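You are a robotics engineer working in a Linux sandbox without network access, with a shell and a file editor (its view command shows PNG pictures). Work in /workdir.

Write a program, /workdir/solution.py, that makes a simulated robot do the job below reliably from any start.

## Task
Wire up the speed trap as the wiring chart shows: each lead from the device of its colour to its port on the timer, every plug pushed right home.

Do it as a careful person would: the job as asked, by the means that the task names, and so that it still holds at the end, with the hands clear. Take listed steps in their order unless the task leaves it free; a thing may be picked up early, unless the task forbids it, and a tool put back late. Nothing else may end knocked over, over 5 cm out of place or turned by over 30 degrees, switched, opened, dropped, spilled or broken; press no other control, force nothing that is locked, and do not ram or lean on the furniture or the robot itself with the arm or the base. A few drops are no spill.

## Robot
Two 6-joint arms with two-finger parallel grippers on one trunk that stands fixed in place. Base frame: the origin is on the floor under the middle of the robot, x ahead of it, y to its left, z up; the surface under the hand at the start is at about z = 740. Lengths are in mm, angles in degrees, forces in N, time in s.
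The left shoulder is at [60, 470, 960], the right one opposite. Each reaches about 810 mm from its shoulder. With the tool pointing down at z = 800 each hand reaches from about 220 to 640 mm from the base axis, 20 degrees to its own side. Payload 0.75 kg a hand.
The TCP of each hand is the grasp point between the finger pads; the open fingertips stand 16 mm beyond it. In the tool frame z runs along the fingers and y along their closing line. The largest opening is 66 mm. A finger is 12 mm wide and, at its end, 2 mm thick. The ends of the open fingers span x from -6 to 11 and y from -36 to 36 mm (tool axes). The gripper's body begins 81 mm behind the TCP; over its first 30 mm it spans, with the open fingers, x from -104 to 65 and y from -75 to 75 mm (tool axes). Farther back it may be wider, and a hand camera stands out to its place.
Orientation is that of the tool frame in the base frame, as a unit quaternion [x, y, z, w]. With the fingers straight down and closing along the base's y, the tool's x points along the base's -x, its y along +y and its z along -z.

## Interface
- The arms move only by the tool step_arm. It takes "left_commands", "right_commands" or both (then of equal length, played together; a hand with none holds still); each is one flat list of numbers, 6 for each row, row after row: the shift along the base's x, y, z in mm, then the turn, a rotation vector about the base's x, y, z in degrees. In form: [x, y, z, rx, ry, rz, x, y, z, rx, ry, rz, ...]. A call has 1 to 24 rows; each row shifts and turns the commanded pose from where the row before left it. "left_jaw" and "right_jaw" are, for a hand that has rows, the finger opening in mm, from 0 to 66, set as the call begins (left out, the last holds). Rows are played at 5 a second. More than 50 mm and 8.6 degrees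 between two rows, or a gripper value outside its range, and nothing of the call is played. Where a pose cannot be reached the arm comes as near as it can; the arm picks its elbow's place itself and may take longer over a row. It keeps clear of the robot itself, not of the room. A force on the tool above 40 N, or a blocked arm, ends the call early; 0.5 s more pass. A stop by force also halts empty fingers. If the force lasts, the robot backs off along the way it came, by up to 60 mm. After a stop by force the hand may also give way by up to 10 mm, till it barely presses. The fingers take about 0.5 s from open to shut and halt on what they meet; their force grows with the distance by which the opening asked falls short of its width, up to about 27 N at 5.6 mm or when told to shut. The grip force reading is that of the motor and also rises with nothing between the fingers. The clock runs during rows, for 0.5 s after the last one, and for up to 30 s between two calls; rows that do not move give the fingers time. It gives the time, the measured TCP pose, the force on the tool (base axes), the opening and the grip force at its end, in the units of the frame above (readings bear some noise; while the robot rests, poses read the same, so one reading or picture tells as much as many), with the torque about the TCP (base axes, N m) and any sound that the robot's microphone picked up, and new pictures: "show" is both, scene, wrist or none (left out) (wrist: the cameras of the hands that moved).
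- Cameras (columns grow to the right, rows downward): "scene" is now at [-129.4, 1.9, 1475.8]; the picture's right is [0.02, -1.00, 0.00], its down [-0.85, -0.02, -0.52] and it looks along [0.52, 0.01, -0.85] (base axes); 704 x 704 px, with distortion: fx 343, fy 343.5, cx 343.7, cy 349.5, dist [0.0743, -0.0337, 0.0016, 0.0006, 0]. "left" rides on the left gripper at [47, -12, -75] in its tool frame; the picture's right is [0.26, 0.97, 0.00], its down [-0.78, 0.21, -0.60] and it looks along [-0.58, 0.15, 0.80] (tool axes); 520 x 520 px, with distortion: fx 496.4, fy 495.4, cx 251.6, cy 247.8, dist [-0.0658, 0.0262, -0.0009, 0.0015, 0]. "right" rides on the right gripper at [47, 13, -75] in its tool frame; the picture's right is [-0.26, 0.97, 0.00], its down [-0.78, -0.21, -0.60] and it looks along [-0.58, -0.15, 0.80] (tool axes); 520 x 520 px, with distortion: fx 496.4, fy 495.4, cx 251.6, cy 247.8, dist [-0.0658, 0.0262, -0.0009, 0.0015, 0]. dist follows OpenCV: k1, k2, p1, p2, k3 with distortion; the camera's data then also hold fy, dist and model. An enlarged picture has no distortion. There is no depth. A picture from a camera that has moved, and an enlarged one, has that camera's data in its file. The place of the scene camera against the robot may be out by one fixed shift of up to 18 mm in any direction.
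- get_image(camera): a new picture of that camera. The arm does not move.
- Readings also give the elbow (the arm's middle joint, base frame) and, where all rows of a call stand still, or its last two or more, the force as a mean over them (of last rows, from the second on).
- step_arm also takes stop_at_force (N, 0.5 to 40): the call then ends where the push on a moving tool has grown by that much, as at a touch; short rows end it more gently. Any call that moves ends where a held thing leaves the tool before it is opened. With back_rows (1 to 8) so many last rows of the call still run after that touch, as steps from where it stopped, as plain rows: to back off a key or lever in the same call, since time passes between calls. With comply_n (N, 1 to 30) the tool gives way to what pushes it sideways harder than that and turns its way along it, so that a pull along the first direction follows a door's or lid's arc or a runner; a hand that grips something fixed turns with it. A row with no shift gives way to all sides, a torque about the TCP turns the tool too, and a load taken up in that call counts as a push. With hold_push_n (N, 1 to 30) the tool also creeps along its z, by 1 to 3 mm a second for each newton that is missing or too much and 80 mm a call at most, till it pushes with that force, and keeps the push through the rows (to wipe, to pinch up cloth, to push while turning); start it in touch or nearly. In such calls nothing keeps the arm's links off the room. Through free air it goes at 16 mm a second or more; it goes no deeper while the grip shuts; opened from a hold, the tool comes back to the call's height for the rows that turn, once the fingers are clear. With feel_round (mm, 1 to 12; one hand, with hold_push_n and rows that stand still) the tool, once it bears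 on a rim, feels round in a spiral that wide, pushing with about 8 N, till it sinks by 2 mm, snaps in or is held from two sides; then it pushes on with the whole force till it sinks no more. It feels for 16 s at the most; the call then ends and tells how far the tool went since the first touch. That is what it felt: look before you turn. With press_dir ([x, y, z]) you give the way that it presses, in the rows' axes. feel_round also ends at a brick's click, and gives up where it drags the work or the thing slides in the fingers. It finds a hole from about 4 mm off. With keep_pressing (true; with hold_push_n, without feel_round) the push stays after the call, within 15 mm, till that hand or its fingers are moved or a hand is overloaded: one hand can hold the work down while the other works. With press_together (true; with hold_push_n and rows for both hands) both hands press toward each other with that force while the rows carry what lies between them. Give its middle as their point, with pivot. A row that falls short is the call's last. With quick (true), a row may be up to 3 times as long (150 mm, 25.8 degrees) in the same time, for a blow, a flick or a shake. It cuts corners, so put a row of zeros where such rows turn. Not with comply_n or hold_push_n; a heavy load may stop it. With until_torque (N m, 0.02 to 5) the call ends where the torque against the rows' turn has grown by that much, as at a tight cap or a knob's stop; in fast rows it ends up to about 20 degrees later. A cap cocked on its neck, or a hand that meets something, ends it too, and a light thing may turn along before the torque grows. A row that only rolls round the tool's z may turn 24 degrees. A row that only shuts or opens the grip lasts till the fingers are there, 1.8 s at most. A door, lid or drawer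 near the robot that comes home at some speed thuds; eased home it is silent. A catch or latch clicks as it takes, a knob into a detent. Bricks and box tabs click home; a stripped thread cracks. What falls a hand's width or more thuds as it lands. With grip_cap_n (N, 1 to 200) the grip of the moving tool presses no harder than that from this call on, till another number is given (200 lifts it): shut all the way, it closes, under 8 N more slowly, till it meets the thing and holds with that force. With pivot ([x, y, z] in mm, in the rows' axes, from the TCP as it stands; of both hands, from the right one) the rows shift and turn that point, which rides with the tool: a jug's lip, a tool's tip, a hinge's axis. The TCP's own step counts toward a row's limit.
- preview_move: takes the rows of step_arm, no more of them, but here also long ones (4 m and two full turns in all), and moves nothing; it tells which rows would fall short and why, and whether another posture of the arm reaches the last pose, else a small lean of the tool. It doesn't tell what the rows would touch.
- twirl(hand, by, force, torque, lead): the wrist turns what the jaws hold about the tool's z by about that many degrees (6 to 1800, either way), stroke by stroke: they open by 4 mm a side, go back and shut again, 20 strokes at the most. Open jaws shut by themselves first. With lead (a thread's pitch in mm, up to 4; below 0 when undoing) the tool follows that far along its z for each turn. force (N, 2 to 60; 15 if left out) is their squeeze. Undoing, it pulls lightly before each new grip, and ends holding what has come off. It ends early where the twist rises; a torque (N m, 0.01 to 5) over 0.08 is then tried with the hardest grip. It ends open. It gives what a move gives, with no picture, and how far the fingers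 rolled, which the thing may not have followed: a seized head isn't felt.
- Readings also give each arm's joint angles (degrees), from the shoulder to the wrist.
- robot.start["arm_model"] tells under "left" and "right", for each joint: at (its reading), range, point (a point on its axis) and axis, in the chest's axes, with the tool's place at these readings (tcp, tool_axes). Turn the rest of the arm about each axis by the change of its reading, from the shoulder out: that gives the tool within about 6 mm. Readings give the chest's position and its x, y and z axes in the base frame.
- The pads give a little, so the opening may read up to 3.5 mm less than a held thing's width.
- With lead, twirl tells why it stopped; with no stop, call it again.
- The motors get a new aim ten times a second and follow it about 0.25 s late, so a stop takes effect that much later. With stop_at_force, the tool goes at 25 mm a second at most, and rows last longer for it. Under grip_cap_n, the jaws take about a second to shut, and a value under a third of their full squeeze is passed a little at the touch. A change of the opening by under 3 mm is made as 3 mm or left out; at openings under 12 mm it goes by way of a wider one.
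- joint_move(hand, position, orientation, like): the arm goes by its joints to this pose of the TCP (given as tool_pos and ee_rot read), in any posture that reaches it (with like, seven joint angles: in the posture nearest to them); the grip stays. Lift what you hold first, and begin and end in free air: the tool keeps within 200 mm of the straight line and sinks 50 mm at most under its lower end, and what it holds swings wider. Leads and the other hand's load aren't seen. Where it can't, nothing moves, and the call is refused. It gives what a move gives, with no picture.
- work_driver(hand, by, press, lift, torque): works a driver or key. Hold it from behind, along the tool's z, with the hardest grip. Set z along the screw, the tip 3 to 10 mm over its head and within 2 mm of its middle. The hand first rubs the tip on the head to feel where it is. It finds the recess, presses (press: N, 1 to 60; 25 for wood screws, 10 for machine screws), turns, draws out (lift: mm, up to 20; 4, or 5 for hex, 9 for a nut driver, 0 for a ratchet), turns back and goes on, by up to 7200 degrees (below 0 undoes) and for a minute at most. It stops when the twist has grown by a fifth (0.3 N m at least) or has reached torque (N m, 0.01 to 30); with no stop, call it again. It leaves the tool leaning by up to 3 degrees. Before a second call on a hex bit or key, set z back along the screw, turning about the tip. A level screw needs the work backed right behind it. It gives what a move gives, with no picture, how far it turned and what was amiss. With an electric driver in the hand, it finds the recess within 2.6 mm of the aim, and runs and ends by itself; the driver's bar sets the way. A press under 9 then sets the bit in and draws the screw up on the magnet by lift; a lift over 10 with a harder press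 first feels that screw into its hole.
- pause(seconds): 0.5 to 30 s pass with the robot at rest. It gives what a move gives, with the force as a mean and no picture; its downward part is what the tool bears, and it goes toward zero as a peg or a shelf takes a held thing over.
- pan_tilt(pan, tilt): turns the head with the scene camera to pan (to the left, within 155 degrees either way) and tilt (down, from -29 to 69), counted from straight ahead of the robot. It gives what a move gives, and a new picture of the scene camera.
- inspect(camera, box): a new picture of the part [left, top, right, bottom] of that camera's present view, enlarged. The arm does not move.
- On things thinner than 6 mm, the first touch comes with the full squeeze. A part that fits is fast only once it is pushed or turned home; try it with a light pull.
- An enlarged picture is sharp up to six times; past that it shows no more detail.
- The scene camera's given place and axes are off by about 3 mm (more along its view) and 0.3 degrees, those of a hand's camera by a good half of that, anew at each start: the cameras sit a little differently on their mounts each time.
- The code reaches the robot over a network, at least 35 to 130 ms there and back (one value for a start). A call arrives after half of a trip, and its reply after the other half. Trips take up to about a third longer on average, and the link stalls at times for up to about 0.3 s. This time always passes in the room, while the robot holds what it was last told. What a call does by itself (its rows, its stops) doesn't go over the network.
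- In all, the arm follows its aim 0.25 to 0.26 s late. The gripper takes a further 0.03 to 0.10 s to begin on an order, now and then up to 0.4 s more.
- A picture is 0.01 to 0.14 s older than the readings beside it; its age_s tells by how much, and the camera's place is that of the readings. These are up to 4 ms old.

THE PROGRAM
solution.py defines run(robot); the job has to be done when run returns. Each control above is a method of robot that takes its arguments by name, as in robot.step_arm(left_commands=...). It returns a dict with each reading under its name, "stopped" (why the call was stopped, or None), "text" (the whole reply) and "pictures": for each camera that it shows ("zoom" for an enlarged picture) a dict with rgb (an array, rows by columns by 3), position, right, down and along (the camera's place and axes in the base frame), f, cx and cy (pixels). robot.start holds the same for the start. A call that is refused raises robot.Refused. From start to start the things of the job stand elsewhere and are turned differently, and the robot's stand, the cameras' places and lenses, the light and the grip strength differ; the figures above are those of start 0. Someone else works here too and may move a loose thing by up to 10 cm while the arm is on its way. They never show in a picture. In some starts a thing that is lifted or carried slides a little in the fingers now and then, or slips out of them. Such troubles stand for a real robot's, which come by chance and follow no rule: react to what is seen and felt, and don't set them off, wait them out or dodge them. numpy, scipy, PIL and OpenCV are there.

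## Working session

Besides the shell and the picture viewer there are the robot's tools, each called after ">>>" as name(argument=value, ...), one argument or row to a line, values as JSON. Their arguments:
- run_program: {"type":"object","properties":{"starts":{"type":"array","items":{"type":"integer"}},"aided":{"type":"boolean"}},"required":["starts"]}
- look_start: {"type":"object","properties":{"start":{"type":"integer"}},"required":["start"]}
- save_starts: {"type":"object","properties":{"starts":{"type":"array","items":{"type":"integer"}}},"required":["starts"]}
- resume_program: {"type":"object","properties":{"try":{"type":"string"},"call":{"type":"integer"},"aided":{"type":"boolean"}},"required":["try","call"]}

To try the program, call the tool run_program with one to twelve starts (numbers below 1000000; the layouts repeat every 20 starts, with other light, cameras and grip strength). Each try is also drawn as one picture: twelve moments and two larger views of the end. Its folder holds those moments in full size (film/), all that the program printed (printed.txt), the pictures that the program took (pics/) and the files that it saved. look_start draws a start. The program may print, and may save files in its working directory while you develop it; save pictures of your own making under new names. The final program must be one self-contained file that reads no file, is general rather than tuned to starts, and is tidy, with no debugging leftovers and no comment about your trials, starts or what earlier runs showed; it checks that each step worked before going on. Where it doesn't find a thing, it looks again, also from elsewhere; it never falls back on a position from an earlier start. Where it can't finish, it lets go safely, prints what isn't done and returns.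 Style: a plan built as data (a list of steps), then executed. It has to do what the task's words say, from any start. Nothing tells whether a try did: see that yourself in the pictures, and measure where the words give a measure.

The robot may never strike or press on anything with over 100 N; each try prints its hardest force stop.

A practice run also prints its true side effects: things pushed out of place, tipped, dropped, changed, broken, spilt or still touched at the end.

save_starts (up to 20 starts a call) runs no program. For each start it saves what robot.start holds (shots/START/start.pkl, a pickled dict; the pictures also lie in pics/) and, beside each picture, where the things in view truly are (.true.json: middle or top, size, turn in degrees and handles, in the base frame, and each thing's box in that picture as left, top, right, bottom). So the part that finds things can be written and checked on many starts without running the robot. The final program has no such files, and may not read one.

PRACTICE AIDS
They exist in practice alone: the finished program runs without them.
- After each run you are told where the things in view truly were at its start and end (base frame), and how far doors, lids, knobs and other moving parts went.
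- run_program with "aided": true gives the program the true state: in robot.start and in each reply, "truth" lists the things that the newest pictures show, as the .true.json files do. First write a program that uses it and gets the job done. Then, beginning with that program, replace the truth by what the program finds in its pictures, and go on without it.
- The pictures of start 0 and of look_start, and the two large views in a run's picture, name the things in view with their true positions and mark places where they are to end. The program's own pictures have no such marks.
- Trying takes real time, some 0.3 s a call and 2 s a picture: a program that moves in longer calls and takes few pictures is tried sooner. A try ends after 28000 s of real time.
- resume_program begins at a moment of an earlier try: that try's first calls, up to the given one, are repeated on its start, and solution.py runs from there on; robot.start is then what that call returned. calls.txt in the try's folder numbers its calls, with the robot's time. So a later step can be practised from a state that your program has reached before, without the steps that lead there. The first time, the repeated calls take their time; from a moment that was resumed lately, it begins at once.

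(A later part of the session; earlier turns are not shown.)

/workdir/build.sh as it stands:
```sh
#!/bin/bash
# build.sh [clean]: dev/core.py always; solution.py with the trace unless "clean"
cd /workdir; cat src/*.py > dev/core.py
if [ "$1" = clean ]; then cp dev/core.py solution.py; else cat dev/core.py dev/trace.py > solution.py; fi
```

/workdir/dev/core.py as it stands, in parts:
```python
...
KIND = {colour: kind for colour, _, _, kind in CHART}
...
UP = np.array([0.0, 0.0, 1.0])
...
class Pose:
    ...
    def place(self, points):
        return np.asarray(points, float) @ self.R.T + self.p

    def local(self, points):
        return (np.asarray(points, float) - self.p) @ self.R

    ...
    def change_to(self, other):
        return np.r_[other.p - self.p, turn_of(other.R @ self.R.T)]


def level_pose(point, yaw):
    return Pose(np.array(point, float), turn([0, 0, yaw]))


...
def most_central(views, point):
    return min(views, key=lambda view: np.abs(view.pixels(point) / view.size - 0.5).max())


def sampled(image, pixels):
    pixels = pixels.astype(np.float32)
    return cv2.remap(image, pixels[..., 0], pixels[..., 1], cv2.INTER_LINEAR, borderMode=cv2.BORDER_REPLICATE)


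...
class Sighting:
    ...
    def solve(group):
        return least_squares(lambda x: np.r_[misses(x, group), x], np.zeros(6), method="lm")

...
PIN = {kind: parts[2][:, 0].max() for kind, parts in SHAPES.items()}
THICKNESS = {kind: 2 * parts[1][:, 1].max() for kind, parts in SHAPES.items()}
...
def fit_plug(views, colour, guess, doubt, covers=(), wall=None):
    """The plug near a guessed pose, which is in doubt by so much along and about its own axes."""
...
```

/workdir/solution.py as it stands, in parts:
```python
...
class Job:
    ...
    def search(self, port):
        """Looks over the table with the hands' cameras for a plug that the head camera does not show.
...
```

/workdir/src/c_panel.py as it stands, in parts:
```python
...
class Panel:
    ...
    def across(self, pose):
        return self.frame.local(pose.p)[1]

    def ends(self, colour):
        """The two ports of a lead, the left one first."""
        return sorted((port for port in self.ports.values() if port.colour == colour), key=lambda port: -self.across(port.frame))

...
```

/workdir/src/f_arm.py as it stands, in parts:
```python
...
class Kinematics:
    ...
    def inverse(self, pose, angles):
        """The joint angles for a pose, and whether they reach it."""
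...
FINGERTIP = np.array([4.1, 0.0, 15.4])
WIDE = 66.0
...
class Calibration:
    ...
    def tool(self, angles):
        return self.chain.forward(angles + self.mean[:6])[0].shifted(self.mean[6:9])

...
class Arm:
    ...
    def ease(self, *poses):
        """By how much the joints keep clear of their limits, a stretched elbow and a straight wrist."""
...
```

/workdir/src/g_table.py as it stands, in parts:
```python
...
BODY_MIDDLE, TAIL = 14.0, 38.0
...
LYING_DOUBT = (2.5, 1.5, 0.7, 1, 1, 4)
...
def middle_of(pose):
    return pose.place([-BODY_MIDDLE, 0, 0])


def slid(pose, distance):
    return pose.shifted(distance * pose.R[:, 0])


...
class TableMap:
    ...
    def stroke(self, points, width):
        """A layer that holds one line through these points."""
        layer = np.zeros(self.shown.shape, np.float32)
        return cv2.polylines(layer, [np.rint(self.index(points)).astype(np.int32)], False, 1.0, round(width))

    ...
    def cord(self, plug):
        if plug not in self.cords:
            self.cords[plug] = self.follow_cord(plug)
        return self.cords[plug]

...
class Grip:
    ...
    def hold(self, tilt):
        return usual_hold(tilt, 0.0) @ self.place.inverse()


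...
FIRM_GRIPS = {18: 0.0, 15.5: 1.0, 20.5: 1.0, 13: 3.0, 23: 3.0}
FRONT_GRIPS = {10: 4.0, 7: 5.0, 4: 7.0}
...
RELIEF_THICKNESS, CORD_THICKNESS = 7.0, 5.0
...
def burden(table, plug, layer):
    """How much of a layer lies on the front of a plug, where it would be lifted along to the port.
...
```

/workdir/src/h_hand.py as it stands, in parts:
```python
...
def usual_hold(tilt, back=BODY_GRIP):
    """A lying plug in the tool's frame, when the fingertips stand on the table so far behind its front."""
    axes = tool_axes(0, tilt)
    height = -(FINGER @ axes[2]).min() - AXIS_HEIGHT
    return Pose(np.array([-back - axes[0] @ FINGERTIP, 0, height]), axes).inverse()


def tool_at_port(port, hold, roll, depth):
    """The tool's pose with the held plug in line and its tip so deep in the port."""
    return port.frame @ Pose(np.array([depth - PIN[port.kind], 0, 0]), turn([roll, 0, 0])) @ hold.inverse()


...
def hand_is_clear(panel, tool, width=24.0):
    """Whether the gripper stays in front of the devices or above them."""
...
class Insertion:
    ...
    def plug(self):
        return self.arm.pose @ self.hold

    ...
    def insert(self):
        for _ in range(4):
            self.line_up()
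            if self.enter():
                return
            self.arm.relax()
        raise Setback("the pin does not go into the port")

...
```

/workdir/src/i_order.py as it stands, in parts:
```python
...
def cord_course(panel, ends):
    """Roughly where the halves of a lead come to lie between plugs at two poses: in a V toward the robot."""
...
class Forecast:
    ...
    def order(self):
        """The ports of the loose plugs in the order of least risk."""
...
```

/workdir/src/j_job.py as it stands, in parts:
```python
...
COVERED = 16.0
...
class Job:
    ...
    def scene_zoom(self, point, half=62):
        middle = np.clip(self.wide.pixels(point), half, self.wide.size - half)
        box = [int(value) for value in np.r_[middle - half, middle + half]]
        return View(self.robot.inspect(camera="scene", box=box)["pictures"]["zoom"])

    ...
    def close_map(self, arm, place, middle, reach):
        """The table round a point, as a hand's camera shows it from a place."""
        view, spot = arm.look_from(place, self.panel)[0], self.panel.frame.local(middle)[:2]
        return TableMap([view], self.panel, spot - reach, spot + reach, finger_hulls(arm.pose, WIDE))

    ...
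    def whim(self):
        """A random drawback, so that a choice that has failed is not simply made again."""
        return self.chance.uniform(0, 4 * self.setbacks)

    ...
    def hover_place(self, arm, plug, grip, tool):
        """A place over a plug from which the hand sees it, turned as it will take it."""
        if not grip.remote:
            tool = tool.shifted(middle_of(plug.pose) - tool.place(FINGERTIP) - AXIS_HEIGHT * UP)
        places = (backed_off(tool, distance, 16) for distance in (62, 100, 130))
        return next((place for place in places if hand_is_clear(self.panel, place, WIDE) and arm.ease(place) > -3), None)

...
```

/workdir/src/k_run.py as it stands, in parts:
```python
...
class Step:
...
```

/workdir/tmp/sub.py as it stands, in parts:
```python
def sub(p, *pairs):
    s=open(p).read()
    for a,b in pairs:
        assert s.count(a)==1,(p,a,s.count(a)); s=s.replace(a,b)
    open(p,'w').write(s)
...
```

```bash
cd /workdir && cat src/e_plug.py src/g_table.py
```

```text
# ---------------------------------------------------------------- the plugs

def rounded_part(*profile):
    angles = np.linspace(0, 2 * np.pi, 32, endpoint=False)
    return np.array([(x, radius * math.cos(a), radius * math.sin(a)) for x, radius in profile for a in angles])


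def boxy_part(corner, *profile):
    angles = np.radians([a + quarter for quarter in (0, 90, 180, 270) for a in (1, 30, 60, 89)])
    cos, sin = np.cos(angles), np.sin(angles)
    return np.array([(x, np.sign(c) * (width - corner) + corner * c, np.sign(s) * (height - corner) + corner * s)
                     for x, width, height in profile for c, s in zip(cos, sin)])


# A plug is its relief, its body and its pin. Its x runs along the pin from the body's front.
RELIEF = rounded_part((-38, 2.8), (-28, 4.05))
ROUND_BODY = rounded_part((-28, 5.0), (-27.7, 5.7), (-27, 6.0), (0, 6.0))
SHAPES = {
    "jack": (RELIEF, ROUND_BODY, rounded_part((0, 1.68), (12, 1.68), (13.8, 0.95))),
    "barrel": (RELIEF, ROUND_BODY, rounded_part((0, 2.7), (7.6, 2.7), (9.5, 1.45))),
    "flat": (RELIEF, boxy_part(1.4, (-28, 7.9, 4.7), (-26.6, 9, 5.8), (-1.4, 9, 5.8), (0, 7.9, 4.7)),
             boxy_part(0.05, (0, 6, 2.3), (6.9, 6, 2.3), (9.05, 5.3, 0.8))),
}
PIN = {kind: parts[2][:, 0].max() for kind, parts in SHAPES.items()}
THICKNESS = {kind: 2 * parts[1][:, 1].max() for kind, parts in SHAPES.items()}
AXIS_HEIGHT = 6.0


class Hull:
    """The outline of a convex part in a view."""

    def __init__(self, view, points):
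        pixels = view.pixels(points)
        order = cv2.convexHull(pixels.astype(np.float32), returnPoints=False)[:, 0]
        self.points, self.pixels = points[order], pixels[order]
        sides = np.roll(self.pixels, -1, 0) - self.pixels
        self.lengths = np.linalg.norm(sides, axis=1)
        self.normals = sides[:, ::-1] * [1, -1] / np.maximum(self.lengths, 1e-9)[:, None]

    def clearance(self, pixels):
        return (pixels @ self.normals.T - (self.pixels * self.normals).sum(1)).max(1)

    def samples(self, spacing):
        ends = np.cumsum(self.lengths)
        along = np.arange(spacing / 2, ends[-1], spacing)
        side = np.searchsorted(ends, along)
        share = ((ends[side] - along) / self.lengths[side])[:, None]
        return share * self.points[side] + (1 - share) * np.roll(self.points, -1, 0)[side], self.normals[side]


class Edges:
    """The edges that a view shows near the outline of a plug, measured across that outline in mm."""

    def __init__(self, view, colour, pose, reach, covers, wall=None):
        scale = view.pixels_per_mm(pose.p)
        hulls = [Hull(view, pose.place(part)) for part in SHAPES[KIND[colour]]]
        hiding = [Hull(view, cover) for cover in covers]
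        found = []
        for part, hull in enumerate(hulls):
            points, normals = hull.samples((1.0, 1.0, 0.5)[part] * scale)
            pixels = view.pixels(points)
            free = view.shows(pixels, reach * scale)
            if wall is not None:
                free &= wall.local(points)[:, 0] < (-0.5 if part == 2 else 3.0)
            for other in hulls[:part] + hulls[part + 1:] + hiding:
                free &= other.clearance(pixels) > (1.0 if other in hiding else 0.4) * scale
            found.append((points[free], normals[free], np.full(free.sum(), part)))
        self.points, self.normals, self.parts = (np.concatenate(column) for column in zip(*found))
        pixels = view.pixels(self.points)
        local = pose.local(self.points)
        moved = [view.pixels((pose @ Pose(step[:3], turn(step[3:]))).place(local)) for step in 0.1 * np.eye(6)]
        self.gains = np.stack([((other - pixels) * self.normals).sum(1) for other in moved], 1) / (0.1 * scale)
        self.blur = max(0.16, 0.45 / scale)
        self.step = self.blur / 2
        self.offsets = self.step * np.arange(-math.ceil(reach / self.step) - 5, math.ceil(reach / self.step) + 6)
        self.strength = np.zeros((len(pixels), len(self.offsets)))
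        if len(pixels):
            self.measure(view, colour, pixels, scale)

    def measure(self, view, colour, pixels, scale):
        across = pixels[:, None] + self.normals[:, None] * self.offsets[:, None] * scale
        along = (self.normals[:, ::-1] * [1, -1])[:, None] * 0.25 * scale
        rgb = ndimage.gaussian_filter1d(sum(sampled(view.rgb, across + k * along) for k in (-1, 0, 1)) / 3, 1.2, axis=1)
        rise = np.linalg.norm(np.gradient(rgb, axis=1), axis=-1) / (rgb.mean(-1) + 40)
        crest = rise == ndimage.maximum_filter1d(rise, 3, axis=1)
        self.strength = crest * rise ** 2 / (rise ** 2 + 0.02 ** 2)
        before, after = np.roll(rise, 1, 1), np.roll(rise, -1, 1)
        self.places = self.offsets + crest * self.step * 0.5 * (after - before) / (2 * rise - before - after + 1e-9)
        own = colour_mask(rgb, colour)
        inside, outside = np.roll(own, 4, 1), np.roll(own, -4, 1)
        likely = np.where(inside, np.where(outside & (colour != "white"), 0.5, 1.0), 0.25)
        self.strength *= np.where((self.parts < 2)[:, None], likely, 1.0)

    def scores(self, changes, spread):
        table = ndimage.gaussian_filter1d(self.strength, spread / self.step, axis=1, mode="constant")
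        table = np.minimum(table * 2.5 * spread / self.step, 1.0)
        index = np.rint((changes @ self.gains.T - self.offsets[0]) / self.step).astype(int)
        return table[np.arange(len(table)), np.clip(index, 0, len(self.offsets) - 1)].sum(1)

    def matches(self, change, spread):
        """For each point of the outline, the offset of the edge that goes with it, and its support."""
        if not len(self.points):
            return np.zeros(0), np.zeros(0)
        weights = self.strength * np.exp(-0.5 * ((self.places - (self.gains @ change)[:, None]) / spread) ** 2)
        return (weights * self.places).sum(1) / (weights.sum(1) + 1e-9), weights.max(1)


@dataclass(eq=False)
class Plug:
    """A plug as seen: its pose, and for each view how well it shows relief, body and pin."""
    colour: str
    pose: Pose
    support: np.ndarray

    @property
    def clearness(self):
        return float(self.support.mean(0) @ [0.2, 0.5, 0.3])

    @property
    def body_clearness(self):
        return float(self.support.mean(0) @ [0.3, 0.7, 0.0])


DRAWS = np.random.default_rng(0).normal(size=(2000, 6))
SWEEPS = np.kron(np.linspace(-3, 3, 31)[:, None], np.eye(6))


def likeliest_change(sets, doubt, done):
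    change = np.zeros(6)
    for trials in (DRAWS, 0.4 * DRAWS[:500], SWEEPS, 0.2 * DRAWS[:500], SWEEPS):
        changes = change + doubt * np.r_[trials, np.zeros((1, 6))]
        merit = sum(edges.scores(changes, 0.6) for edges in sets) - 0.5 * (((changes + done) / doubt) ** 2).sum(1)
        change = changes[np.argmax(merit)]
    return change


def fit_plug(views, colour, guess, doubt, covers=(), wall=None):
    """The plug near a guessed pose, which is in doubt by so much along and about its own axes."""
    doubt = np.asarray(doubt, float)
    pose, done = guess, np.zeros(6)
    widest = min(2.2 * (doubt[:3].max() + 0.25 * doubt[4:].max()) + 1, 9)
    for reach in (widest, 4.0, 2.0, 1.0):
        sets = [Edges(view, colour, pose, reach, covers, wall) for view in views]
        change = likeliest_change(sets, doubt, done) if reach > 2 else np.zeros(6)
        for width in (3, 2, 2, 1.4, 1.4, 1, 1)[0 if reach > 1 else 3:]:
            normal, pull = np.diag(doubt ** -2), -done / doubt ** 2
            for edges in sets:
                offsets, support = edges.matches(change, width * edges.blur)
                weighted = edges.gains.T * (support / (support + 0.3) / (3 * edges.blur) ** 2)
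                normal, pull = normal + weighted @ edges.gains, pull + weighted @ offsets
            change = np.linalg.solve(normal, pull)
        pose, done = pose @ Pose(change[:3], turn(change[3:])), done + change
    matched = [(edges.matches(change, 1.5 * edges.blur)[1], edges.parts) for edges in sets]
    support = [[found[parts == k].sum() / max((parts == k).sum(), 6) for k in range(3)] for found, parts in matched]
    return Plug(colour, pose, np.array(support))


def find_plug(views, colour, guesses, doubt, covers=(), wall=None):
    """The clearest of the fits from several guesses."""
    fits = (fit_plug(views, colour, guess, doubt, covers, wall) for guess in guesses)
    return max(fits, key=lambda plug: plug.clearness)


# ---------------------------------------------------------------- what lies on the table

BODY_MIDDLE, TAIL = 14.0, 38.0
HALF_CORD, CORD_STEP = 182.0, 5.0
CLEAR_MERIT, FAINT_MERIT = 0.42, 0.2
LYING_DOUBT = (2.5, 1.5, 0.7, 1, 1, 4)
CORD_CEILING = (60, 100, 150), (38, 26, 10)  # so far from the devices, a plugged cord hangs at most so high


def middle_of(pose):
    return pose.place([-BODY_MIDDLE, 0, 0])


def slid(pose, distance):
    return pose.shifted(distance * pose.R[:, 0])


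def swung(pose, angle):
    """A lying plug's pose after it has turned about its tail."""
    return slid(slid(pose, -TAIL) @ level_pose([0, 0, 0], angle), TAIL)


def apart(one, other):
    return np.linalg.norm(middle_of(one) - middle_of(other))


def lying_flat(pose, panel):
    return level_pose(np.r_[pose.p[:2], panel.table + AXIS_HEIGHT], heading(pose.R[:, 0]))


def kernel_axes(reach, yaw):
    """For each pixel of a square kernel, how far it lies along a heading and how far beside it."""
    down, right = np.mgrid[-reach:reach + 1, -reach:reach + 1]
    cos, sin = math.cos(math.radians(yaw)), math.sin(math.radians(yaw))
    return -down * cos - right * sin, np.abs(down * sin - right * cos)


def plug_kernels(kind, yaw):
    """Weights round a lying plug's middle: for the colour of its body and cord, and for its dark pin."""
    u, v = kernel_axes(32, yaw)
    half, pin = THICKNESS[kind] / 2, HOLE[kind][0]

    def box(u0, u1, v0, v1):
        inside = ((u >= u0) & (u <= u1) & (v >= v0) & (v <= v1)).astype(np.float32)
        return inside / inside.sum()

    body = box(-13, 13, 0, half - 1) - 0.6 * box(-13, 13, half + 2.5, half + 5.5)
    body += 0.3 * box(-28, -17, 0, 2) - 0.3 * box(19, 27, 0, half) - 0.2 * box(-27, -20, 6, 9)
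    return body, box(17, 23, 0, pin - 1) - box(19, 28, pin + 2, pin + 5)


def opened(image, size, operation=cv2.MORPH_OPEN):
    return cv2.morphologyEx(image, operation, cv2.getStructuringElement(cv2.MORPH_ELLIPSE, (size, size)))


def table_layers(rgb, shown):
    """Masks of each lead's colour and of dark things. White is what stands out brighter than the table."""
    layers = {colour: colour_mask(rgb, colour) & shown for colour in HUES}
    bare = shown & colour_mask(rgb, "white")
    grey = blurred(rgb.mean(-1), 0.7) + 1
    nearest = ndimage.distance_transform_edt(~bare, return_distances=False, return_indices=True)
    filled = grey[tuple(nearest)]
    ground = blurred(opened(opened(filled, 17), 61, cv2.MORPH_CLOSE), 4)
    bright = np.clip((filled / ground - 1.02) / 0.06, 0, 1)
    ridge = np.clip((grey / opened(grey, 7) - 1.1) / 0.06, 0, 1) * (grey > 0.9 * ground)
    layers["white"] = bare * np.maximum(bright, ridge)
    layers["dark"] = shown & (grey < 0.66 * ground)
    return layers


class TableMap:
    """The table from above at one pixel a mm, as some views show it."""

    def __init__(self, views, panel, near, far, covers=()):
        """near and far are opposite corners of the part that is mapped, in the panel's frame."""
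        self.views, self.panel, self.covers = views, panel, covers
        self.corner = np.array([min(far[0], -4), far[1], AXIS_HEIGHT])
        height, width = (max(int(value), 1) for value in self.corner[:2] - near)
        self.points = grid(panel.frame.place(self.corner), -panel.left, -panel.inward, width, height)
        self.layers = {name: np.zeros((height, width), np.float32) for name in (*KIND, "dark")}
        best = np.zeros((height, width))
        for view in views:
            pixels = view.pixels(self.points)
            inset = np.minimum(pixels, view.size - 1 - pixels).min(-1)
            for corners in covers:
                inset *= Hull(view, corners).clearance(pixels.reshape(-1, 2)).reshape(inset.shape) > 6
            for name, layer in table_layers(sampled(view.rgb, pixels), inset > 1).items():
                self.layers[name][inset > best] = layer[inset > best]
            best = np.maximum(best, inset)
        self.shown = best > 1
        self.thick = {colour: blurred(self.layers[colour], 1.2) for colour in KIND}
        self.cords = {}

    def index(self, points):
        return (self.corner[:2] - self.panel.frame.local(points)[..., :2])[..., ::-1]

    def under(self, layer, pose, along, across):
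        """A layer's values in a box of a pose's own x and y, at one pixel a mm."""
        x, y = np.meshgrid(np.arange(along[0], along[1] + 0.5), np.arange(across[0], across[1] + 0.5), indexing="ij")
        return sampled(np.asarray(layer, np.float32), self.index(pose.place(np.stack([x, y, 0 * x], -1))))

    def stroke(self, points, width):
        """A layer that holds one line through these points."""
        layer = np.zeros(self.shown.shape, np.float32)
        return cv2.polylines(layer, [np.rint(self.index(points)).astype(np.int32)], False, 1.0, round(width))

    def area(self, outline):
        """A layer that is set within this outline."""
        return cv2.fillPoly(np.zeros(self.shown.shape, np.float32), [np.rint(self.index(outline)).astype(np.int32)], 1.0)

    def candidates(self, colour):
        yaws, scores = np.arange(0, 360, 10), []
        for yaw in yaws:
            body, pin = plug_kernels(KIND[colour], yaw)
            scores.append(cv2.filter2D(self.layers[colour], -1, body, borderType=cv2.BORDER_CONSTANT))
            if colour == "white":
                scores[-1] *= 0.7
                scores[-1] += 0.6 * cv2.filter2D(self.layers["dark"], -1, pin, borderType=cv2.BORDER_CONSTANT)
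        scores = np.array(scores)
        for score, column, row in peaks(blurred(scores.max(0), 0.6), 0.5, 13)[:5]:
            yield score, self.points[row, column], self.panel.yaw + yaws[np.argmax(scores[:, row, column])]

    def rooted(self, plug):
        """How much more of its cord shows behind a plug than before it."""
        behind, before = (self.under(self.thick[plug.colour], plug.pose, along, (-5, 5)).max(1).mean()
                          for along in ((-47, -36), (8, 19)))
        return behind - before

    def plugs(self, colour, least=CLEAR_MERIT):
        """The plugs of this colour that lie on the table, the clearest first."""
        fits, found = [], []
        for score, spot, yaw in self.candidates(colour):
            guesses = [slid(level_pose(spot, yaw + swing), BODY_MIDDLE - 2.5) for swing in (-5, 5, 175, 185)]
            ways = [fit_plug([most_central(self.views, spot)], colour, guess, LYING_DOUBT, self.covers) for guess in guesses]
            plug = max(ways, key=lambda way: way.clearness + 0.3 * self.rooted(way))
            fits.append((score * plug.clearness, plug))
        for merit, plug in sorted(fits, key=lambda fit: -fit[0]):
            if merit > least and all(apart(plug.pose, other.pose) > 10 for other in found):
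                found.append(Plug(colour, lying_flat(plug.pose, self.panel), plug.support))
        return found

    def cord(self, plug):
        if plug not in self.cords:
            self.cords[plug] = self.follow_cord(plug)
        return self.cords[plug]

    def follow_cord(self, plug):
        """Poses along the half of a lead that begins at this plug. It may pass under other leads."""
        hiding = np.max([self.layers[colour] for colour in KIND] + [~self.shown], 0)
        support = np.minimum(blurred(np.maximum(self.layers[plug.colour], 0.45 * hiding), 1.3), 0.85)
        swings, yaw = np.array([0, 3, -3, 8, -8, 15, -15, 24, -24]), heading(plug.pose.R[:, 0])
        courses = np.array([[np.r_[plug.pose.place([-TAIL, y, 0]), yaw]] for y in (-2, -1, 0, 1, 2)])
        costs = np.zeros(len(courses))
        for _ in range(round((HALF_CORD + 30) / CORD_STEP)):
            parents, swing = np.repeat(np.arange(len(courses)), len(swings)), np.tile(swings, len(courses))
            yaws = np.radians(courses[parents, -1, 3] + swing)
            ends = courses[parents, -1] + np.c_[-CORD_STEP * np.c_[np.cos(yaws), np.sin(yaws)], 0 * yaws, swing]
            costs = costs[parents] + np.abs(swing) / 60 + (swing / 50) ** 2 - sampled(support, self.index(ends[None, :, :3]))[0]
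            order = np.argsort(costs)
            kept = order[np.sort(np.unique(np.rint(ends[order] / [1.5, 1.5, 1, 8]), axis=0, return_index=True)[1])[:150]]
            courses, costs = np.concatenate([courses[parents[kept]], ends[kept, None]], 1), costs[kept]
        seen = np.flatnonzero(sampled(self.thick[plug.colour], self.index(courses[:1, :, :3]))[0] > 0.6)
        return [level_pose(step[:3], step[3]) for step in courses[0, :max(seen, default=0) + 1]]

    def crossings(self, plug):
        """Where other leads lie on a plug's cord, as pairs of their colour and a point."""
        return [(colour, pose.p) for pose in self.cord(plug) for colour in KIND if colour != plug.colour
                and self.under(self.thick[colour], pose, (0, CORD_STEP), (0, 0)).max() > 0.6]

    def pin(self, plug):
        """A layer that holds the pin of a plug."""
        kind = KIND[plug.colour]
        return self.stroke([plug.pose.p, slid(plug.pose, PIN[kind] - HOLE[kind][0]).p], 2 * HOLE[kind][0])

    def obstacles(self, plug, others, raised):
        """Where other things than this plug may be. Cords of the raised colours hang from ports, so
        each of their pixels may stand for a place nearer to the camera."""
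        masks = {colour: (self.layers[colour] > 0.75).astype(np.float32) for colour in KIND}
        masks[plug.colour] *= 1 - self.stroke(plug.pose.place([[-2, 0, 0], [-TAIL, 0, 0]]), THICKNESS[KIND[plug.colour]] + 7)
        masks[plug.colour] *= 1 - self.stroke([pose.p for pose in self.cord(plug)], 8)
        found = np.max([*masks.values(), *map(self.pin, others)], 0)
        if raised:
            hanging, eye = np.max([masks[colour] for colour in raised], 0), self.views[0].pose.p
            ceiling = np.interp(-self.panel.frame.local(self.points)[..., 0], *CORD_CEILING) - AXIS_HEIGHT
            drop = eye[2] - self.points[0, 0, 2]
            for lift in range(4, 33, 4):
                behind = eye + (self.points + lift * UP - eye) * drop / (drop - lift)
                found = np.maximum(found, sampled(hanging, self.index(behind)) * (lift <= ceiling))
        return blurred(found, 1.0)


@dataclass
class Grip:
    """Where the fingertips close, in the plug's frame; how thick it is there; their gaps to its two sides."""
    place: Pose
    thickness: float
    gaps: tuple
    cost: float
    firm: bool

    @property
    def opening(self):
        return self.thickness + sum(self.gaps)

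    @property
    def remote(self):
        """Whether it is so far along the cord that the plug only follows a pull."""
        return np.linalg.norm(self.place.p) > 62

    def hold(self, tilt):
        return usual_hold(tilt, 0.0) @ self.place.inverse()


# Places along the body, counted back from its front, and gaps beside it, each with its drawback.
FIRM_GRIPS = {18: 0.0, 15.5: 1.0, 20.5: 1.0, 13: 3.0, 23: 3.0}
FRONT_GRIPS = {10: 4.0, 7: 5.0, 4: 7.0}
GAPS = {6.5: 0.0, 5: 0.7, 3.8: 2.0, 2.8: 4.0}
RELIEF_THICKNESS, CORD_THICKNESS = 7.0, 5.0


def grips(table, plug, obstacles):
    """The ways to take a plug or its cord, those first for which the least is in the fingers' way."""
    body = THICKNESS[KIND[plug.colour]]
    places = [(slid(plug.pose, -back), body, cost, back in FIRM_GRIPS) for back, cost in {**FIRM_GRIPS, **FRONT_GRIPS}.items()]
    places.append((slid(plug.pose, -34), RELIEF_THICKNESS, 6.0, False))
    places += [(pose @ level_pose([0, 0, 0], swing), CORD_THICKNESS + abs(swing) / 5, 10 + 2 * index + abs(swing) / 8, False)
               for index, pose in enumerate(table.cord(plug)[2:30:2]) for swing in (0, -30, 30)]
    places += [(pose @ level_pose([0, 0, 0], 180), thickness, cost + 4, False) for pose, thickness, cost, _ in places]
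    found, y = [], np.arange(-25, 26)
    for pose, thickness, cost, firm in places:
        half, clutter = thickness / 2, table.under(obstacles, pose, (-7, 5), (-25, 25)).sum(0)
        sides = [min((price + clutter[(side * y > half) & (side * y < half + gap + 2.5)].sum(), gap)
                     for gap, price in GAPS.items()) for side in (1, -1)]
        cost += sides[0][0] + sides[1][0] + 0.5 * clutter[np.abs(y) <= half].sum()
        found.append(Grip(plug.pose.inverse() @ pose, thickness, (sides[0][1], sides[1][1]), float(cost), firm))
    return sorted(found, key=lambda grip: grip.cost)


def burden(table, plug, layer):
    """How much of a layer lies on the front of a plug, where it would be lifted along to the port.
    The pin mirrors the devices, so the strips beside it count in its stead."""
    kind = KIND[plug.colour]
    half, pin = THICKNESS[kind] / 2, HOLE[kind][0] + 1.5
    boxes = [((-22, 0), (-half, half)), ((2, PIN[kind]), (pin, pin + 3)), ((2, PIN[kind]), (-pin - 3, -pin))]
    return 0.5 * float(sum(table.under(layer, plug.pose, *box).sum() for box in boxes))


def plug_gap(views, port, covers=()):
    """How far the plug in a port stands out from its home, or None if no plug is seen there."""
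    guesses = [slid(port.frame, -gap) for gap in (0, 3, 6)]
    plug = find_plug(views, port.colour, guesses, (1.5, 0.5, 0.5, 1, 2, 2), covers, port.frame)
    return -port.frame.local(plug.pose.p)[0] if plug.body_clearness > 0.35 else None
```

```bash
cd /workdir && cat src/i_order.py
```

```text
# ---------------------------------------------------------------- the order of work

def cord_course(panel, ends):
    """Roughly where the halves of a lead come to lie between plugs at two poses: in a V toward the robot."""
    tails = np.array([slid(end, -TAIL).p for end in ends])
    spread = (tails[0] - tails[1]) @ panel.left / 2
    bend = tails.mean(0) - panel.inward * math.sqrt(max(HALF_CORD ** 2 - spread ** 2, 0))
    t = np.linspace(0, 1, 30)[:, None]
    return [np.vstack([np.linspace(end.p, tail, 6), (1 - t) ** 2 * tail + 2 * t * (1 - t) * slid(end, -TAIL - 35).p + t ** 2 * bend])
            for end, tail in zip(ends, tails)]


def nearest_pass(cords, pose, back, front):
    """How near cords pass, seen from above, to a stretch of a pose's own x axis."""
    x, y, _ = pose.local(np.vstack(cords)).T
    return np.hypot(x - np.clip(x, back, front), y).min()


def covering(cords, pose):
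    """How likely it is that these cords come to lie on a loose plug."""
    return float(np.clip((24 - nearest_pass(cords, pose, -28, 12)) / 10, 0, 1))


def overlaps(table, loose):
    """For each two leads with all their plugs loose, their crossings from the plugs on: (upper, lower, point)."""
    plugs = {colour: [plug for plug in loose.values() if plug.colour == colour] for colour in KIND}
    found = {}
    for plug in loose.values():
        for colour, point in table.crossings(plug):
            four = plugs[colour] + plugs[plug.colour]
            if len(four) == 4:
                way = np.linalg.norm(point - np.mean([each.pose.p for each in four], 0))
                found.setdefault(frozenset((colour, plug.colour)), []).append((way, colour, plug.colour, point))
    return [[crossing[1:] for crossing in sorted(pair, key=lambda crossing: crossing[0])] for pair in found.values()]


def nearest_pose(table, plug, point):
    return min([plug.pose] + table.cord(plug), key=lambda pose: np.linalg.norm(pose.p - point))


def hooks(table, loose):
    """A lead that runs over another and then under it is hooked into it. It comes free when its plug is
    laid between the other's two halves. Gives such plugs' ports and places, the shortest move first."""
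    moves = []
    for crossings in overlaps(table, loose):
        (upper, lower, first), (last_upper, _, last) = crossings[0], crossings[-1]
        if upper != last_upper:
            port = min((port for port in loose if port.colour == upper),
                       key=lambda port: np.linalg.norm(nearest_pose(table, loose[port], first).p - first))
            middle, halves = middle_of(loose[port].pose), [plug for plug in loose.values() if plug.colour == lower]
            beside = [nearest_pose(table, half, middle) for half in halves]
            if beside[0].local(middle)[1] * beside[1].local(middle)[1] > 0:
                way = unit(np.mean([pose.p for pose in beside], 0) - last)
                moves.append((port, level_pose(last + way * np.linalg.norm(loose[port].pose.p - last), heading(way))))
    return sorted(moves, key=lambda move: apart(loose[move[0]].pose, move[1]))


class Forecast:
    """What the cords will do as the loose plugs go to their ports.

    A cord that is laid over a loose plug keeps the fingers from it. A plug whose cord lies under
    another lead drags that lead along when it is carried across it, and so does a plug that is
    carried far while the other end of its own lead is still loose.
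    """

    def __init__(self, panel, table, loose):
        self.panel, self.table, self.loose = panel, table, loose
        self.stacked = {crossings[-1][:2] for crossings in overlaps(table, loose)}

    def cords(self, colour, done):
        """The halves of a lead that hang from ports, once these further ports have their plugs."""
        ports = self.panel.ends(colour)
        lying = [port in self.loose and port not in done for port in ports]
        course = cord_course(self.panel, [self.loose[port].pose if free else port.frame for port, free in zip(ports, lying)])
        return [half for half, free in zip(course, lying) if not free]

    def beyond(self, port, pose):
        """How far the plug for a port is carried on after it has crossed a pose; 0 if it does not cross."""
        start, end, at = (self.panel.across(each) for each in (self.loose[port].pose, port.frame, pose))
        return abs(end - at) * (min(start, end) < at < max(start, end))

    def hindrance(self, port, colour, done):
        """What one lead, of which the done ends are plugged in by then, adds to the risk of a move."""
        plug, cords = self.loose[port], self.cords(colour, done)
        lying = [self.loose[end].pose for end in self.panel.ends(colour) if end in self.loose and end not in done]
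        risk = 3 * covering(cords, plug.pose) if cords else 0.0
        if colour == port.colour:
            way = abs(self.panel.across(plug.pose) - self.panel.across(port.frame))
            partners = [pose for pose in lying if pose is not plug.pose]
            return risk + sum(max(way - 60, 0) / 70 + 8 * (self.beyond(port, pose) > 0) for pose in partners)
        if lying and (colour, port.colour) in self.stacked:
            risk += 1.5 + 8 * any(self.beyond(port, pose) for pose in lying)
        if not cords:
            return risk + min(burden(self.table, plug, self.table.layers[colour] > 0.75) / 5, 5)
        ends = lying + [end.frame for end in self.panel.ends(colour) if end in done or end not in self.loose]
        if nearest_pass(cords, plug.pose, -TAIL - HALF_CORD, -TAIL) < 10:
            risk += max(self.beyond(port, end) for end in ends) / (30 if lying else 80)
        if lying:
            risk += 1.0 if abs(self.panel.across(ends[0]) - self.panel.across(ends[1])) > 120 else 0.1
        return risk

    def order(self):
        """The ports of the loose plugs in the order of least risk."""
        leads = {colour: frozenset(self.panel.ends(colour)) for colour in KIND}
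        hindrance, rest = lru_cache(maxsize=None)(self.hindrance), {}
        for count in range(len(self.loose), -1, -1):
            for done in map(frozenset, combinations(self.loose, count)):
                ways = []
                for port in self.loose:
                    if port not in done:
                        risk, order = rest[done | {port}]
                        risk += sum(hindrance(port, colour, done & ends) for colour, ends in leads.items())
                        ways.append((risk, [port, *order]))
                rest[done] = min(ways, key=lambda way: way[0], default=(0.0, []))
        return rest[frozenset()][1]

    def before(self, port, order):
        """All the ways in which cords will hang until it is this port's turn, and the loops of finished leads by then."""
        earlier = [other for other in takewhile(lambda other: other is not port, order) if other in self.loose]
        cords = [half for count, other in enumerate(earlier, 1) for half in self.cords(other.colour, earlier[:count])]
        leads = [self.cords(colour, earlier) for colour in KIND if colour != port.colour]
        return cords, [np.vstack([halves[0], halves[1][::-1]]) for halves in leads if len(halves) == 2]
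```

```bash
cd /workdir && ./build.sh clean && python3 - <<'EOF'
import ast, re, collections
src = open('solution.py').read()
tree = ast.parse(src)
names = collections.Counter()
for n in ast.walk(tree):
    if isinstance(n, ast.Name) and isinstance(n.ctx, ast.Load): names[n.id] += 1
    if isinstance(n, ast.Attribute) and isinstance(n.ctx, ast.Load): names[n.attr] += 1
for n in ast.walk(tree):
    if isinstance(n, (ast.FunctionDef, ast.ClassDef)) and not names[n.name] and not n.name.startswith('__'): print('unused def', n.name)
    if isinstance(n, (ast.Import, ast.ImportFrom)):
        for a in n.names:
            if not names[(a.asname or a.name)]: print('unused import', a.name)
    if isinstance(n, ast.Attribute) and isinstance(n.ctx, ast.Store) and not names[n.attr]: print('unused attr', n.attr, n.lineno)
for n in tree.body:
    if isinstance(n, ast.Assign):
        for t in ast.walk(n):
            if isinstance(t, ast.Name) and isinstance(t.ctx, ast.Store) and not names[t.id]: print('unused const', t.id)
for f in ast.walk(tree):
    if isinstance(f, ast.FunctionDef):
        loads = {n.id for n in ast.walk(f) if isinstance(n, ast.Name) and isinstance(n.ctx, ast.Load)}
        stores = {n.id for n in ast.walk(f) if isinstance(n, ast.Name) and isinstance(n.ctx, ast.Store)} | {a.arg for a in f.args.args}
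        for s in stores - loads - {'_', 'self'}: print('unused local', f.name, s)
lines = src.split('\n')
print(len(lines), 'lines; >120:', sum(len(l) > 120 for l in lines), '>130:', sum(len(l) > 130 for l in lines), 'max', max(map(len, lines)))
print([ (i+1, l.strip()[:60]) for i, l in enumerate(lines) if re.search(r'open\(|print\(|pickle|truth|imwrite', l)])
EOF
```

```text
unused const _
unused const _
unused const RING_WIDTH
1985 lines; >120: 24 >130: 2 max 135
[(1965, 'print(f"Setback in \'{step.title}\': {trouble}")'), (1978, 'print("Not done: no lead is plugged in.")'), (1984, 'print(f"Not done: {\', \'.join(undone)}." if undone else "All ')]
```

```bash
cd /workdir && sed -i '/^RING_WIDTH = /d' src/a_head.py && awk 'length > 120 {print FILENAME": "FNR": "$0}' src/*.py
```

```text
src/c_panel.py: 78:         return sorted((port for port in self.ports.values() if port.colour == colour), key=lambda port: -self.across(port.frame))
src/f_arm.py: 14:         self.wrist, self.length = self.tool.local(wrist), np.linalg.norm([elbow - shoulder, wrist - elbow], axis=1).sum()
src/f_arm.py: 68:         scores = np.clip(sampled(grey, pixels + span * normals) - sampled(grey, pixels - span * normals), -0.3, 0.8).mean(1)
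src/f_arm.py: 139:         self.angles = rounded + np.linalg.solve(jacobian.T @ jacobian + np.eye(6), jacobian.T @ tool.change_to(self.read))
src/g_table.py: 109:         return cv2.fillPoly(np.zeros(self.shown.shape, np.float32), [np.rint(self.index(outline)).astype(np.int32)], 1.0)
src/g_table.py: 134:             ways = [fit_plug([most_central(self.views, spot)], colour, guess, LYING_DOUBT, self.covers) for guess in guesses]
src/g_table.py: 158:             costs = costs[parents] + np.abs(swing) / 60 + (swing / 50) ** 2 - sampled(support, self.index(ends[None, :, :3]))[0]
src/g_table.py: 160:             kept = order[np.sort(np.unique(np.rint(ends[order] / [1.5, 1.5, 1, 8]), axis=0, return_index=True)[1])[:150]]
src/g_table.py: 179:         masks[plug.colour] *= 1 - self.stroke(plug.pose.place([[-2, 0, 0], [-TAIL, 0, 0]]), THICKNESS[KIND[plug.colour]] + 7)
src/g_table.py: 224:     places = [(slid(plug.pose, -back), body, cost, back in FIRM_GRIPS) for back, cost in {**FIRM_GRIPS, **FRONT_GRIPS}.items()]
src/g_table.py: 226:     places += [(pose @ level_pose([0, 0, 0], swing), CORD_THICKNESS + abs(swing) / 5, 10 + 2 * index + abs(swing) / 8, False)
src/h_hand.py: 34:     fingers = [np.c_[x, side * beside, FINGERTIP[2] - heights] for x in (np.maximum(least, -19), greatest) for side in (-1, 1)]
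src/h_hand.py: 42:     spots = [slid(port.frame, -back).p - lift * UP for port in ports for back in range(0, 36, 5) for lift in (0, 12, 24)]
src/i_order.py: 9:     return [np.vstack([np.linspace(end.p, tail, 6), (1 - t) ** 2 * tail + 2 * t * (1 - t) * slid(end, -TAIL - 35).p + t ** 2 * bend])
src/i_order.py: 74:         course = cord_course(self.panel, [self.loose[port].pose if free else port.frame for port, free in zip(ports, lying)])
src/i_order.py: 118:         """All the ways in which cords will hang until it is this port's turn, and the loops of finished leads by then."""
src/j_job.py: 91:         views = [self.scene_zoom(panel.frame.place([-125, low + share * (high - low), 0])) for share in (0.18, 0.5, 0.82)]
src/j_job.py: 182:             near, home = (tool_at_port(port, usual_hold(tilt), -arm.sign * roll, depth) for depth in (-45, PIN[port.kind]))
src/j_job.py: 199:         return next((place for place in places if hand_is_clear(self.panel, place, WIDE) and arm.ease(place) > -3), None)
src/j_job.py: 203:         for stance, grip in sorted(product(stances, choice), key=lambda pair: pair[0].cost + pair[1].cost + self.whim()):
src/j_job.py: 260:                 total = cost + cv2.filter2D(taken, -1, room)[::6, ::6] + np.abs(spring) + 0.3 * abs(yaw) + 5 * self.whim()
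src/j_job.py: 294:         table = self.close_map(arm, self.hover_place(arm, plug, grip, plug.pose @ hold.inverse()), middle_of(plug.pose), 70)
src/j_job.py: 324:             dragged = not spot and (grip.thickness < THICKNESS[port.kind] or grip.cost + burden(self.table, plug, obstacles) > COVERED)
src/k_run.py: 17:             *(Step(f"calibrate the {arm.side} arm", partial(job.calibrate, arm), 2, essential=True) for arm in job.arms),
```

```bash
cd /workdir && cp -r src old/src_034pre && cat > tmp/p35.py <<'EOF'
import sys; sys.path.insert(0, 'tmp')
from sub import sub
sub('src/c_panel.py',
('''        return sorted((port for port in self.ports.values() if port.colour == colour), key=lambda port: -self.across(port.frame))
''', '''        ports = [port for port in self.ports.values() if port.colour == colour]
        return sorted(ports, key=lambda port: -self.across(port.frame))
'''))
sub('src/f_arm.py',
('''        self.wrist, self.length = self.tool.local(wrist), np.linalg.norm([elbow - shoulder, wrist - elbow], axis=1).sum()
''', '''        self.wrist = self.tool.local(wrist)
        self.length = np.linalg.norm([elbow - shoulder, wrist - elbow], axis=1).sum()
'''),
('''        scores = np.clip(sampled(grey, pixels + span * normals) - sampled(grey, pixels - span * normals), -0.3, 0.8).mean(1)
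''', '''        contrast = sampled(grey, pixels + span * normals) - sampled(grey, pixels - span * normals)
        scores = np.clip(contrast, -0.3, 0.8).mean(1)
'''),
('''        self.angles = rounded + np.linalg.solve(jacobian.T @ jacobian + np.eye(6), jacobian.T @ tool.change_to(self.read))
''', '''        error = tool.change_to(self.read)
        self.angles = rounded + np.linalg.solve(jacobian.T @ jacobian + np.eye(6), jacobian.T @ error)
'''))
sub('src/g_table.py',
('''        return cv2.fillPoly(np.zeros(self.shown.shape, np.float32), [np.rint(self.index(outline)).astype(np.int32)], 1.0)
''', '''        layer = np.zeros(self.shown.shape, np.float32)
        return cv2.fillPoly(layer, [np.rint(self.index(outline)).astype(np.int32)], 1.0)
'''),
('''            ways = [fit_plug([most_central(self.views, spot)], colour, guess, LYING_DOUBT, self.covers) for guess in guesses]
''', '''            view = most_central(self.views, spot)
            ways = [fit_plug([view], colour, guess, LYING_DOUBT, self.covers) for guess in guesses]
'''),
('''            costs = costs[parents] + np.abs(swing) / 60 + (swing / 50) ** 2 - sampled(support, self.index(ends[None, :, :3]))[0]
''', '''            reward = sampled(support, self.index(ends[None, :, :3]))[0]
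            costs = costs[parents] + np.abs(swing) / 60 + (swing / 50) ** 2 - reward
'''),
('''            kept = order[np.sort(np.unique(np.rint(ends[order] / [1.5, 1.5, 1, 8]), axis=0, return_index=True)[1])[:150]]
''', '''            distinct = np.unique(np.rint(ends[order] / [1.5, 1.5, 1, 8]), axis=0, return_index=True)[1]
            kept = order[np.sort(distinct)[:150]]
'''),
('''        masks[plug.colour] *= 1 - self.stroke(plug.pose.place([[-2, 0, 0], [-TAIL, 0, 0]]), THICKNESS[KIND[plug.colour]] + 7)
''', '''        axis = plug.pose.place([[-2, 0, 0], [-TAIL, 0, 0]])
        masks[plug.colour] *= 1 - self.stroke(axis, THICKNESS[KIND[plug.colour]] + 7)
'''),
('''    places = [(slid(plug.pose, -back), body, cost, back in FIRM_GRIPS) for back, cost in {**FIRM_GRIPS, **FRONT_GRIPS}.items()]
''', '''    places = [(slid(plug.pose, -back), body, cost, back in FIRM_GRIPS)
              for back, cost in {**FIRM_GRIPS, **FRONT_GRIPS}.items()]
'''),
('''    places += [(pose @ level_pose([0, 0, 0], swing), CORD_THICKNESS + abs(swing) / 5, 10 + 2 * index + abs(swing) / 8, False)
               for index, pose in enumerate(table.cord(plug)[2:30:2]) for swing in (0, -30, 30)]
''', '''    for (index, pose), swing in product(enumerate(table.cord(plug)[2:30:2]), (0, -30, 30)):
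        thickness, cost = CORD_THICKNESS + abs(swing) / 5, 10 + 2 * index + abs(swing) / 8
        places.append((pose @ level_pose([0, 0, 0], swing), thickness, cost, False))
'''))
sub('src/h_hand.py',
('''    fingers = [np.c_[x, side * beside, FINGERTIP[2] - heights] for x in (np.maximum(least, -19), greatest) for side in (-1, 1)]
''', '''    fingers = [np.c_[x, side * beside, FINGERTIP[2] - heights]
               for x in (np.maximum(least, -19), greatest) for side in (-1, 1)]
'''),
('''    spots = [slid(port.frame, -back).p - lift * UP for port in ports for back in range(0, 36, 5) for lift in (0, 12, 24)]
''', '''    spots = [slid(port.frame, -back).p - lift * UP for port, back, lift in product(ports, range(0, 36, 5), (0, 12, 24))]
'''))
sub('src/i_order.py',
('''    return [np.vstack([np.linspace(end.p, tail, 6), (1 - t) ** 2 * tail + 2 * t * (1 - t) * slid(end, -TAIL - 35).p + t ** 2 * bend])
''', '''    return [np.vstack([np.linspace(end.p, tail, 6),
                       (1 - t) ** 2 * tail + 2 * t * (1 - t) * slid(end, -TAIL - 35).p + t ** 2 * bend])
'''),
('''        course = cord_course(self.panel, [self.loose[port].pose if free else port.frame for port, free in zip(ports, lying)])
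        return [half for half, free in zip(course, lying) if not free]
''', '''        ends = [self.loose[port].pose if free else port.frame for port, free in zip(ports, lying)]
        return [half for half, free in zip(cord_course(self.panel, ends), lying) if not free]
'''),
('''"""All the ways in which cords will hang until it is this port's turn, and the loops of finished leads by then."""''',
 '''"""How cords will hang until it is this port's turn, and the loops of the leads that are finished by then."""'''))
sub('src/j_job.py',
('''        views = [self.scene_zoom(panel.frame.place([-125, low + share * (high - low), 0])) for share in (0.18, 0.5, 0.82)]
''', '''        views = [self.scene_zoom(panel.frame.place([-125, low + share * (high - low), 0]))
                 for share in (0.18, 0.5, 0.82)]
'''),
('''            near, home = (tool_at_port(port, usual_hold(tilt), -arm.sign * roll, depth) for depth in (-45, PIN[port.kind]))
''', '''            near, home = (tool_at_port(port, usual_hold(tilt), -arm.sign * roll, depth)
                          for depth in (-45, PIN[port.kind]))
'''),
('''        return next((place for place in places if hand_is_clear(self.panel, place, WIDE) and arm.ease(place) > -3), None)
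''', '''        return next((place for place in places
                     if hand_is_clear(self.panel, place, WIDE) and arm.ease(place) > -3), None)
'''),
('''        for stance, grip in sorted(product(stances, choice), key=lambda pair: pair[0].cost + pair[1].cost + self.whim()):
''', '''        pairs = sorted(product(stances, choice), key=lambda pair: pair[0].cost + pair[1].cost + self.whim())
        for stance, grip in pairs:
'''),
('''                total = cost + cv2.filter2D(taken, -1, room)[::6, ::6] + np.abs(spring) + 0.3 * abs(yaw) + 5 * self.whim()
''', '''                clutter = cv2.filter2D(taken, -1, room)[::6, ::6]
                total = cost + clutter + np.abs(spring) + 0.3 * abs(yaw) + 5 * self.whim()
'''),
('''        table = self.close_map(arm, self.hover_place(arm, plug, grip, plug.pose @ hold.inverse()), middle_of(plug.pose), 70)
''', '''        above = self.hover_place(arm, plug, grip, plug.pose @ hold.inverse())
        table = self.close_map(arm, above, middle_of(plug.pose), 70)
'''),
('''            dragged = not spot and (grip.thickness < THICKNESS[port.kind] or grip.cost + burden(self.table, plug, obstacles) > COVERED)
''', '''            covered = grip.cost + burden(self.table, plug, obstacles) > COVERED
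            dragged = not spot and (covered or grip.thickness < THICKNESS[port.kind])
'''))
sub('src/k_run.py',
('''            *(Step(f"calibrate the {arm.side} arm", partial(job.calibrate, arm), 2, essential=True) for arm in job.arms),
''', '''            *(Step(f"calibrate the {arm.side} arm", partial(job.calibrate, arm), 2, essential=True)
              for arm in job.arms),
'''))
EOF
python3 tmp/p35.py && awk 'length > 120 {print FILENAME": "FNR": "$0}' src/*.py; ./build.sh clean; python3 -c "import solution" && echo ok; cat tmp/rp.py | head -50
```

```text
ok
# replay surveys of a run offline
import sys,os; sys.path.insert(0,'/workdir/dev'); sys.path.insert(0,'/workdir')
import off, pickle, glob, time, json, numpy as np, cv2
from solution import *
import solution as S
S._log=lambda *a:None
S._save=lambda *a,**k:'x'
class Rb: pass
def triples(d):
    fs=[f for f in sorted(glob.glob(d+'/pics/*_zoom.json')) if json.load(open(f))['position'][2]>1300]
    fs=[f[:-5] for f in fs][3:]
    return [fs[i:i+3] for i in range(0,len(fs)-2,3)]
def job_of(d):
    s=int(d.rstrip('/').split('start')[1])%20
    rb=Rb(); rb.start=pickle.load(open(f'/workdir/shots/{s}/start.pkl','rb')); job=Job(rb)
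    job.panel=Panel([Port(n,c,Pose(p,R),l) for n,c,p,R,l in pickle.load(open(d+'/panel.pkl','rb'))])
    job.park=lambda:None
    return job
def survey(job,tr):
    vs=[View(off.pic(f)) for f in tr]; job.scene_zoom=lambda *a,**k:vs.pop(0); job.surveyed=False; job.survey(); S._LAST['file']=None
def picture(job,label=''):
    im=S._picture(job)
    for p in job.loose.values():
        cv2.polylines(im,[S._px(job,np.array([q.p for q in job.table.cord(p)]))],False,(0,0,0),1)
        for c,q in job.table.crossings(p): cv2.circle(im,S._px(job,q.p).tolist(),7,dict(white=(255,255,255),red=(255,0,0),green=(0,255,0),blue=(0,0,255),yellow=(255,255,0))[c],2)
    cv2.putText(im,label,(5,25),0,0.8,(0,0,0),2)
    return im
if __name__=='__main__':
    os.chdir('/workdir/tmp'); ims=[]
    for a in sys.argv[3:]:
        d,ks=a.split(':'); d=glob.glob('/workdir/runs/'+d.replace('_','_start'))[0]; job=job_of(d); T=triples(d)
        for k in map(int,ks.split(',')):
            t0=time.time(); survey(job,T[k]); t1=time.time(); ims.append(picture(job,a.split(':')[0]+' %d'%k)); print(a,k,'%.1f %.1f'%(t1-t0,time.time()-t1))
    off.save(ims,int(sys.argv[1]),float(sys.argv[2]))
```

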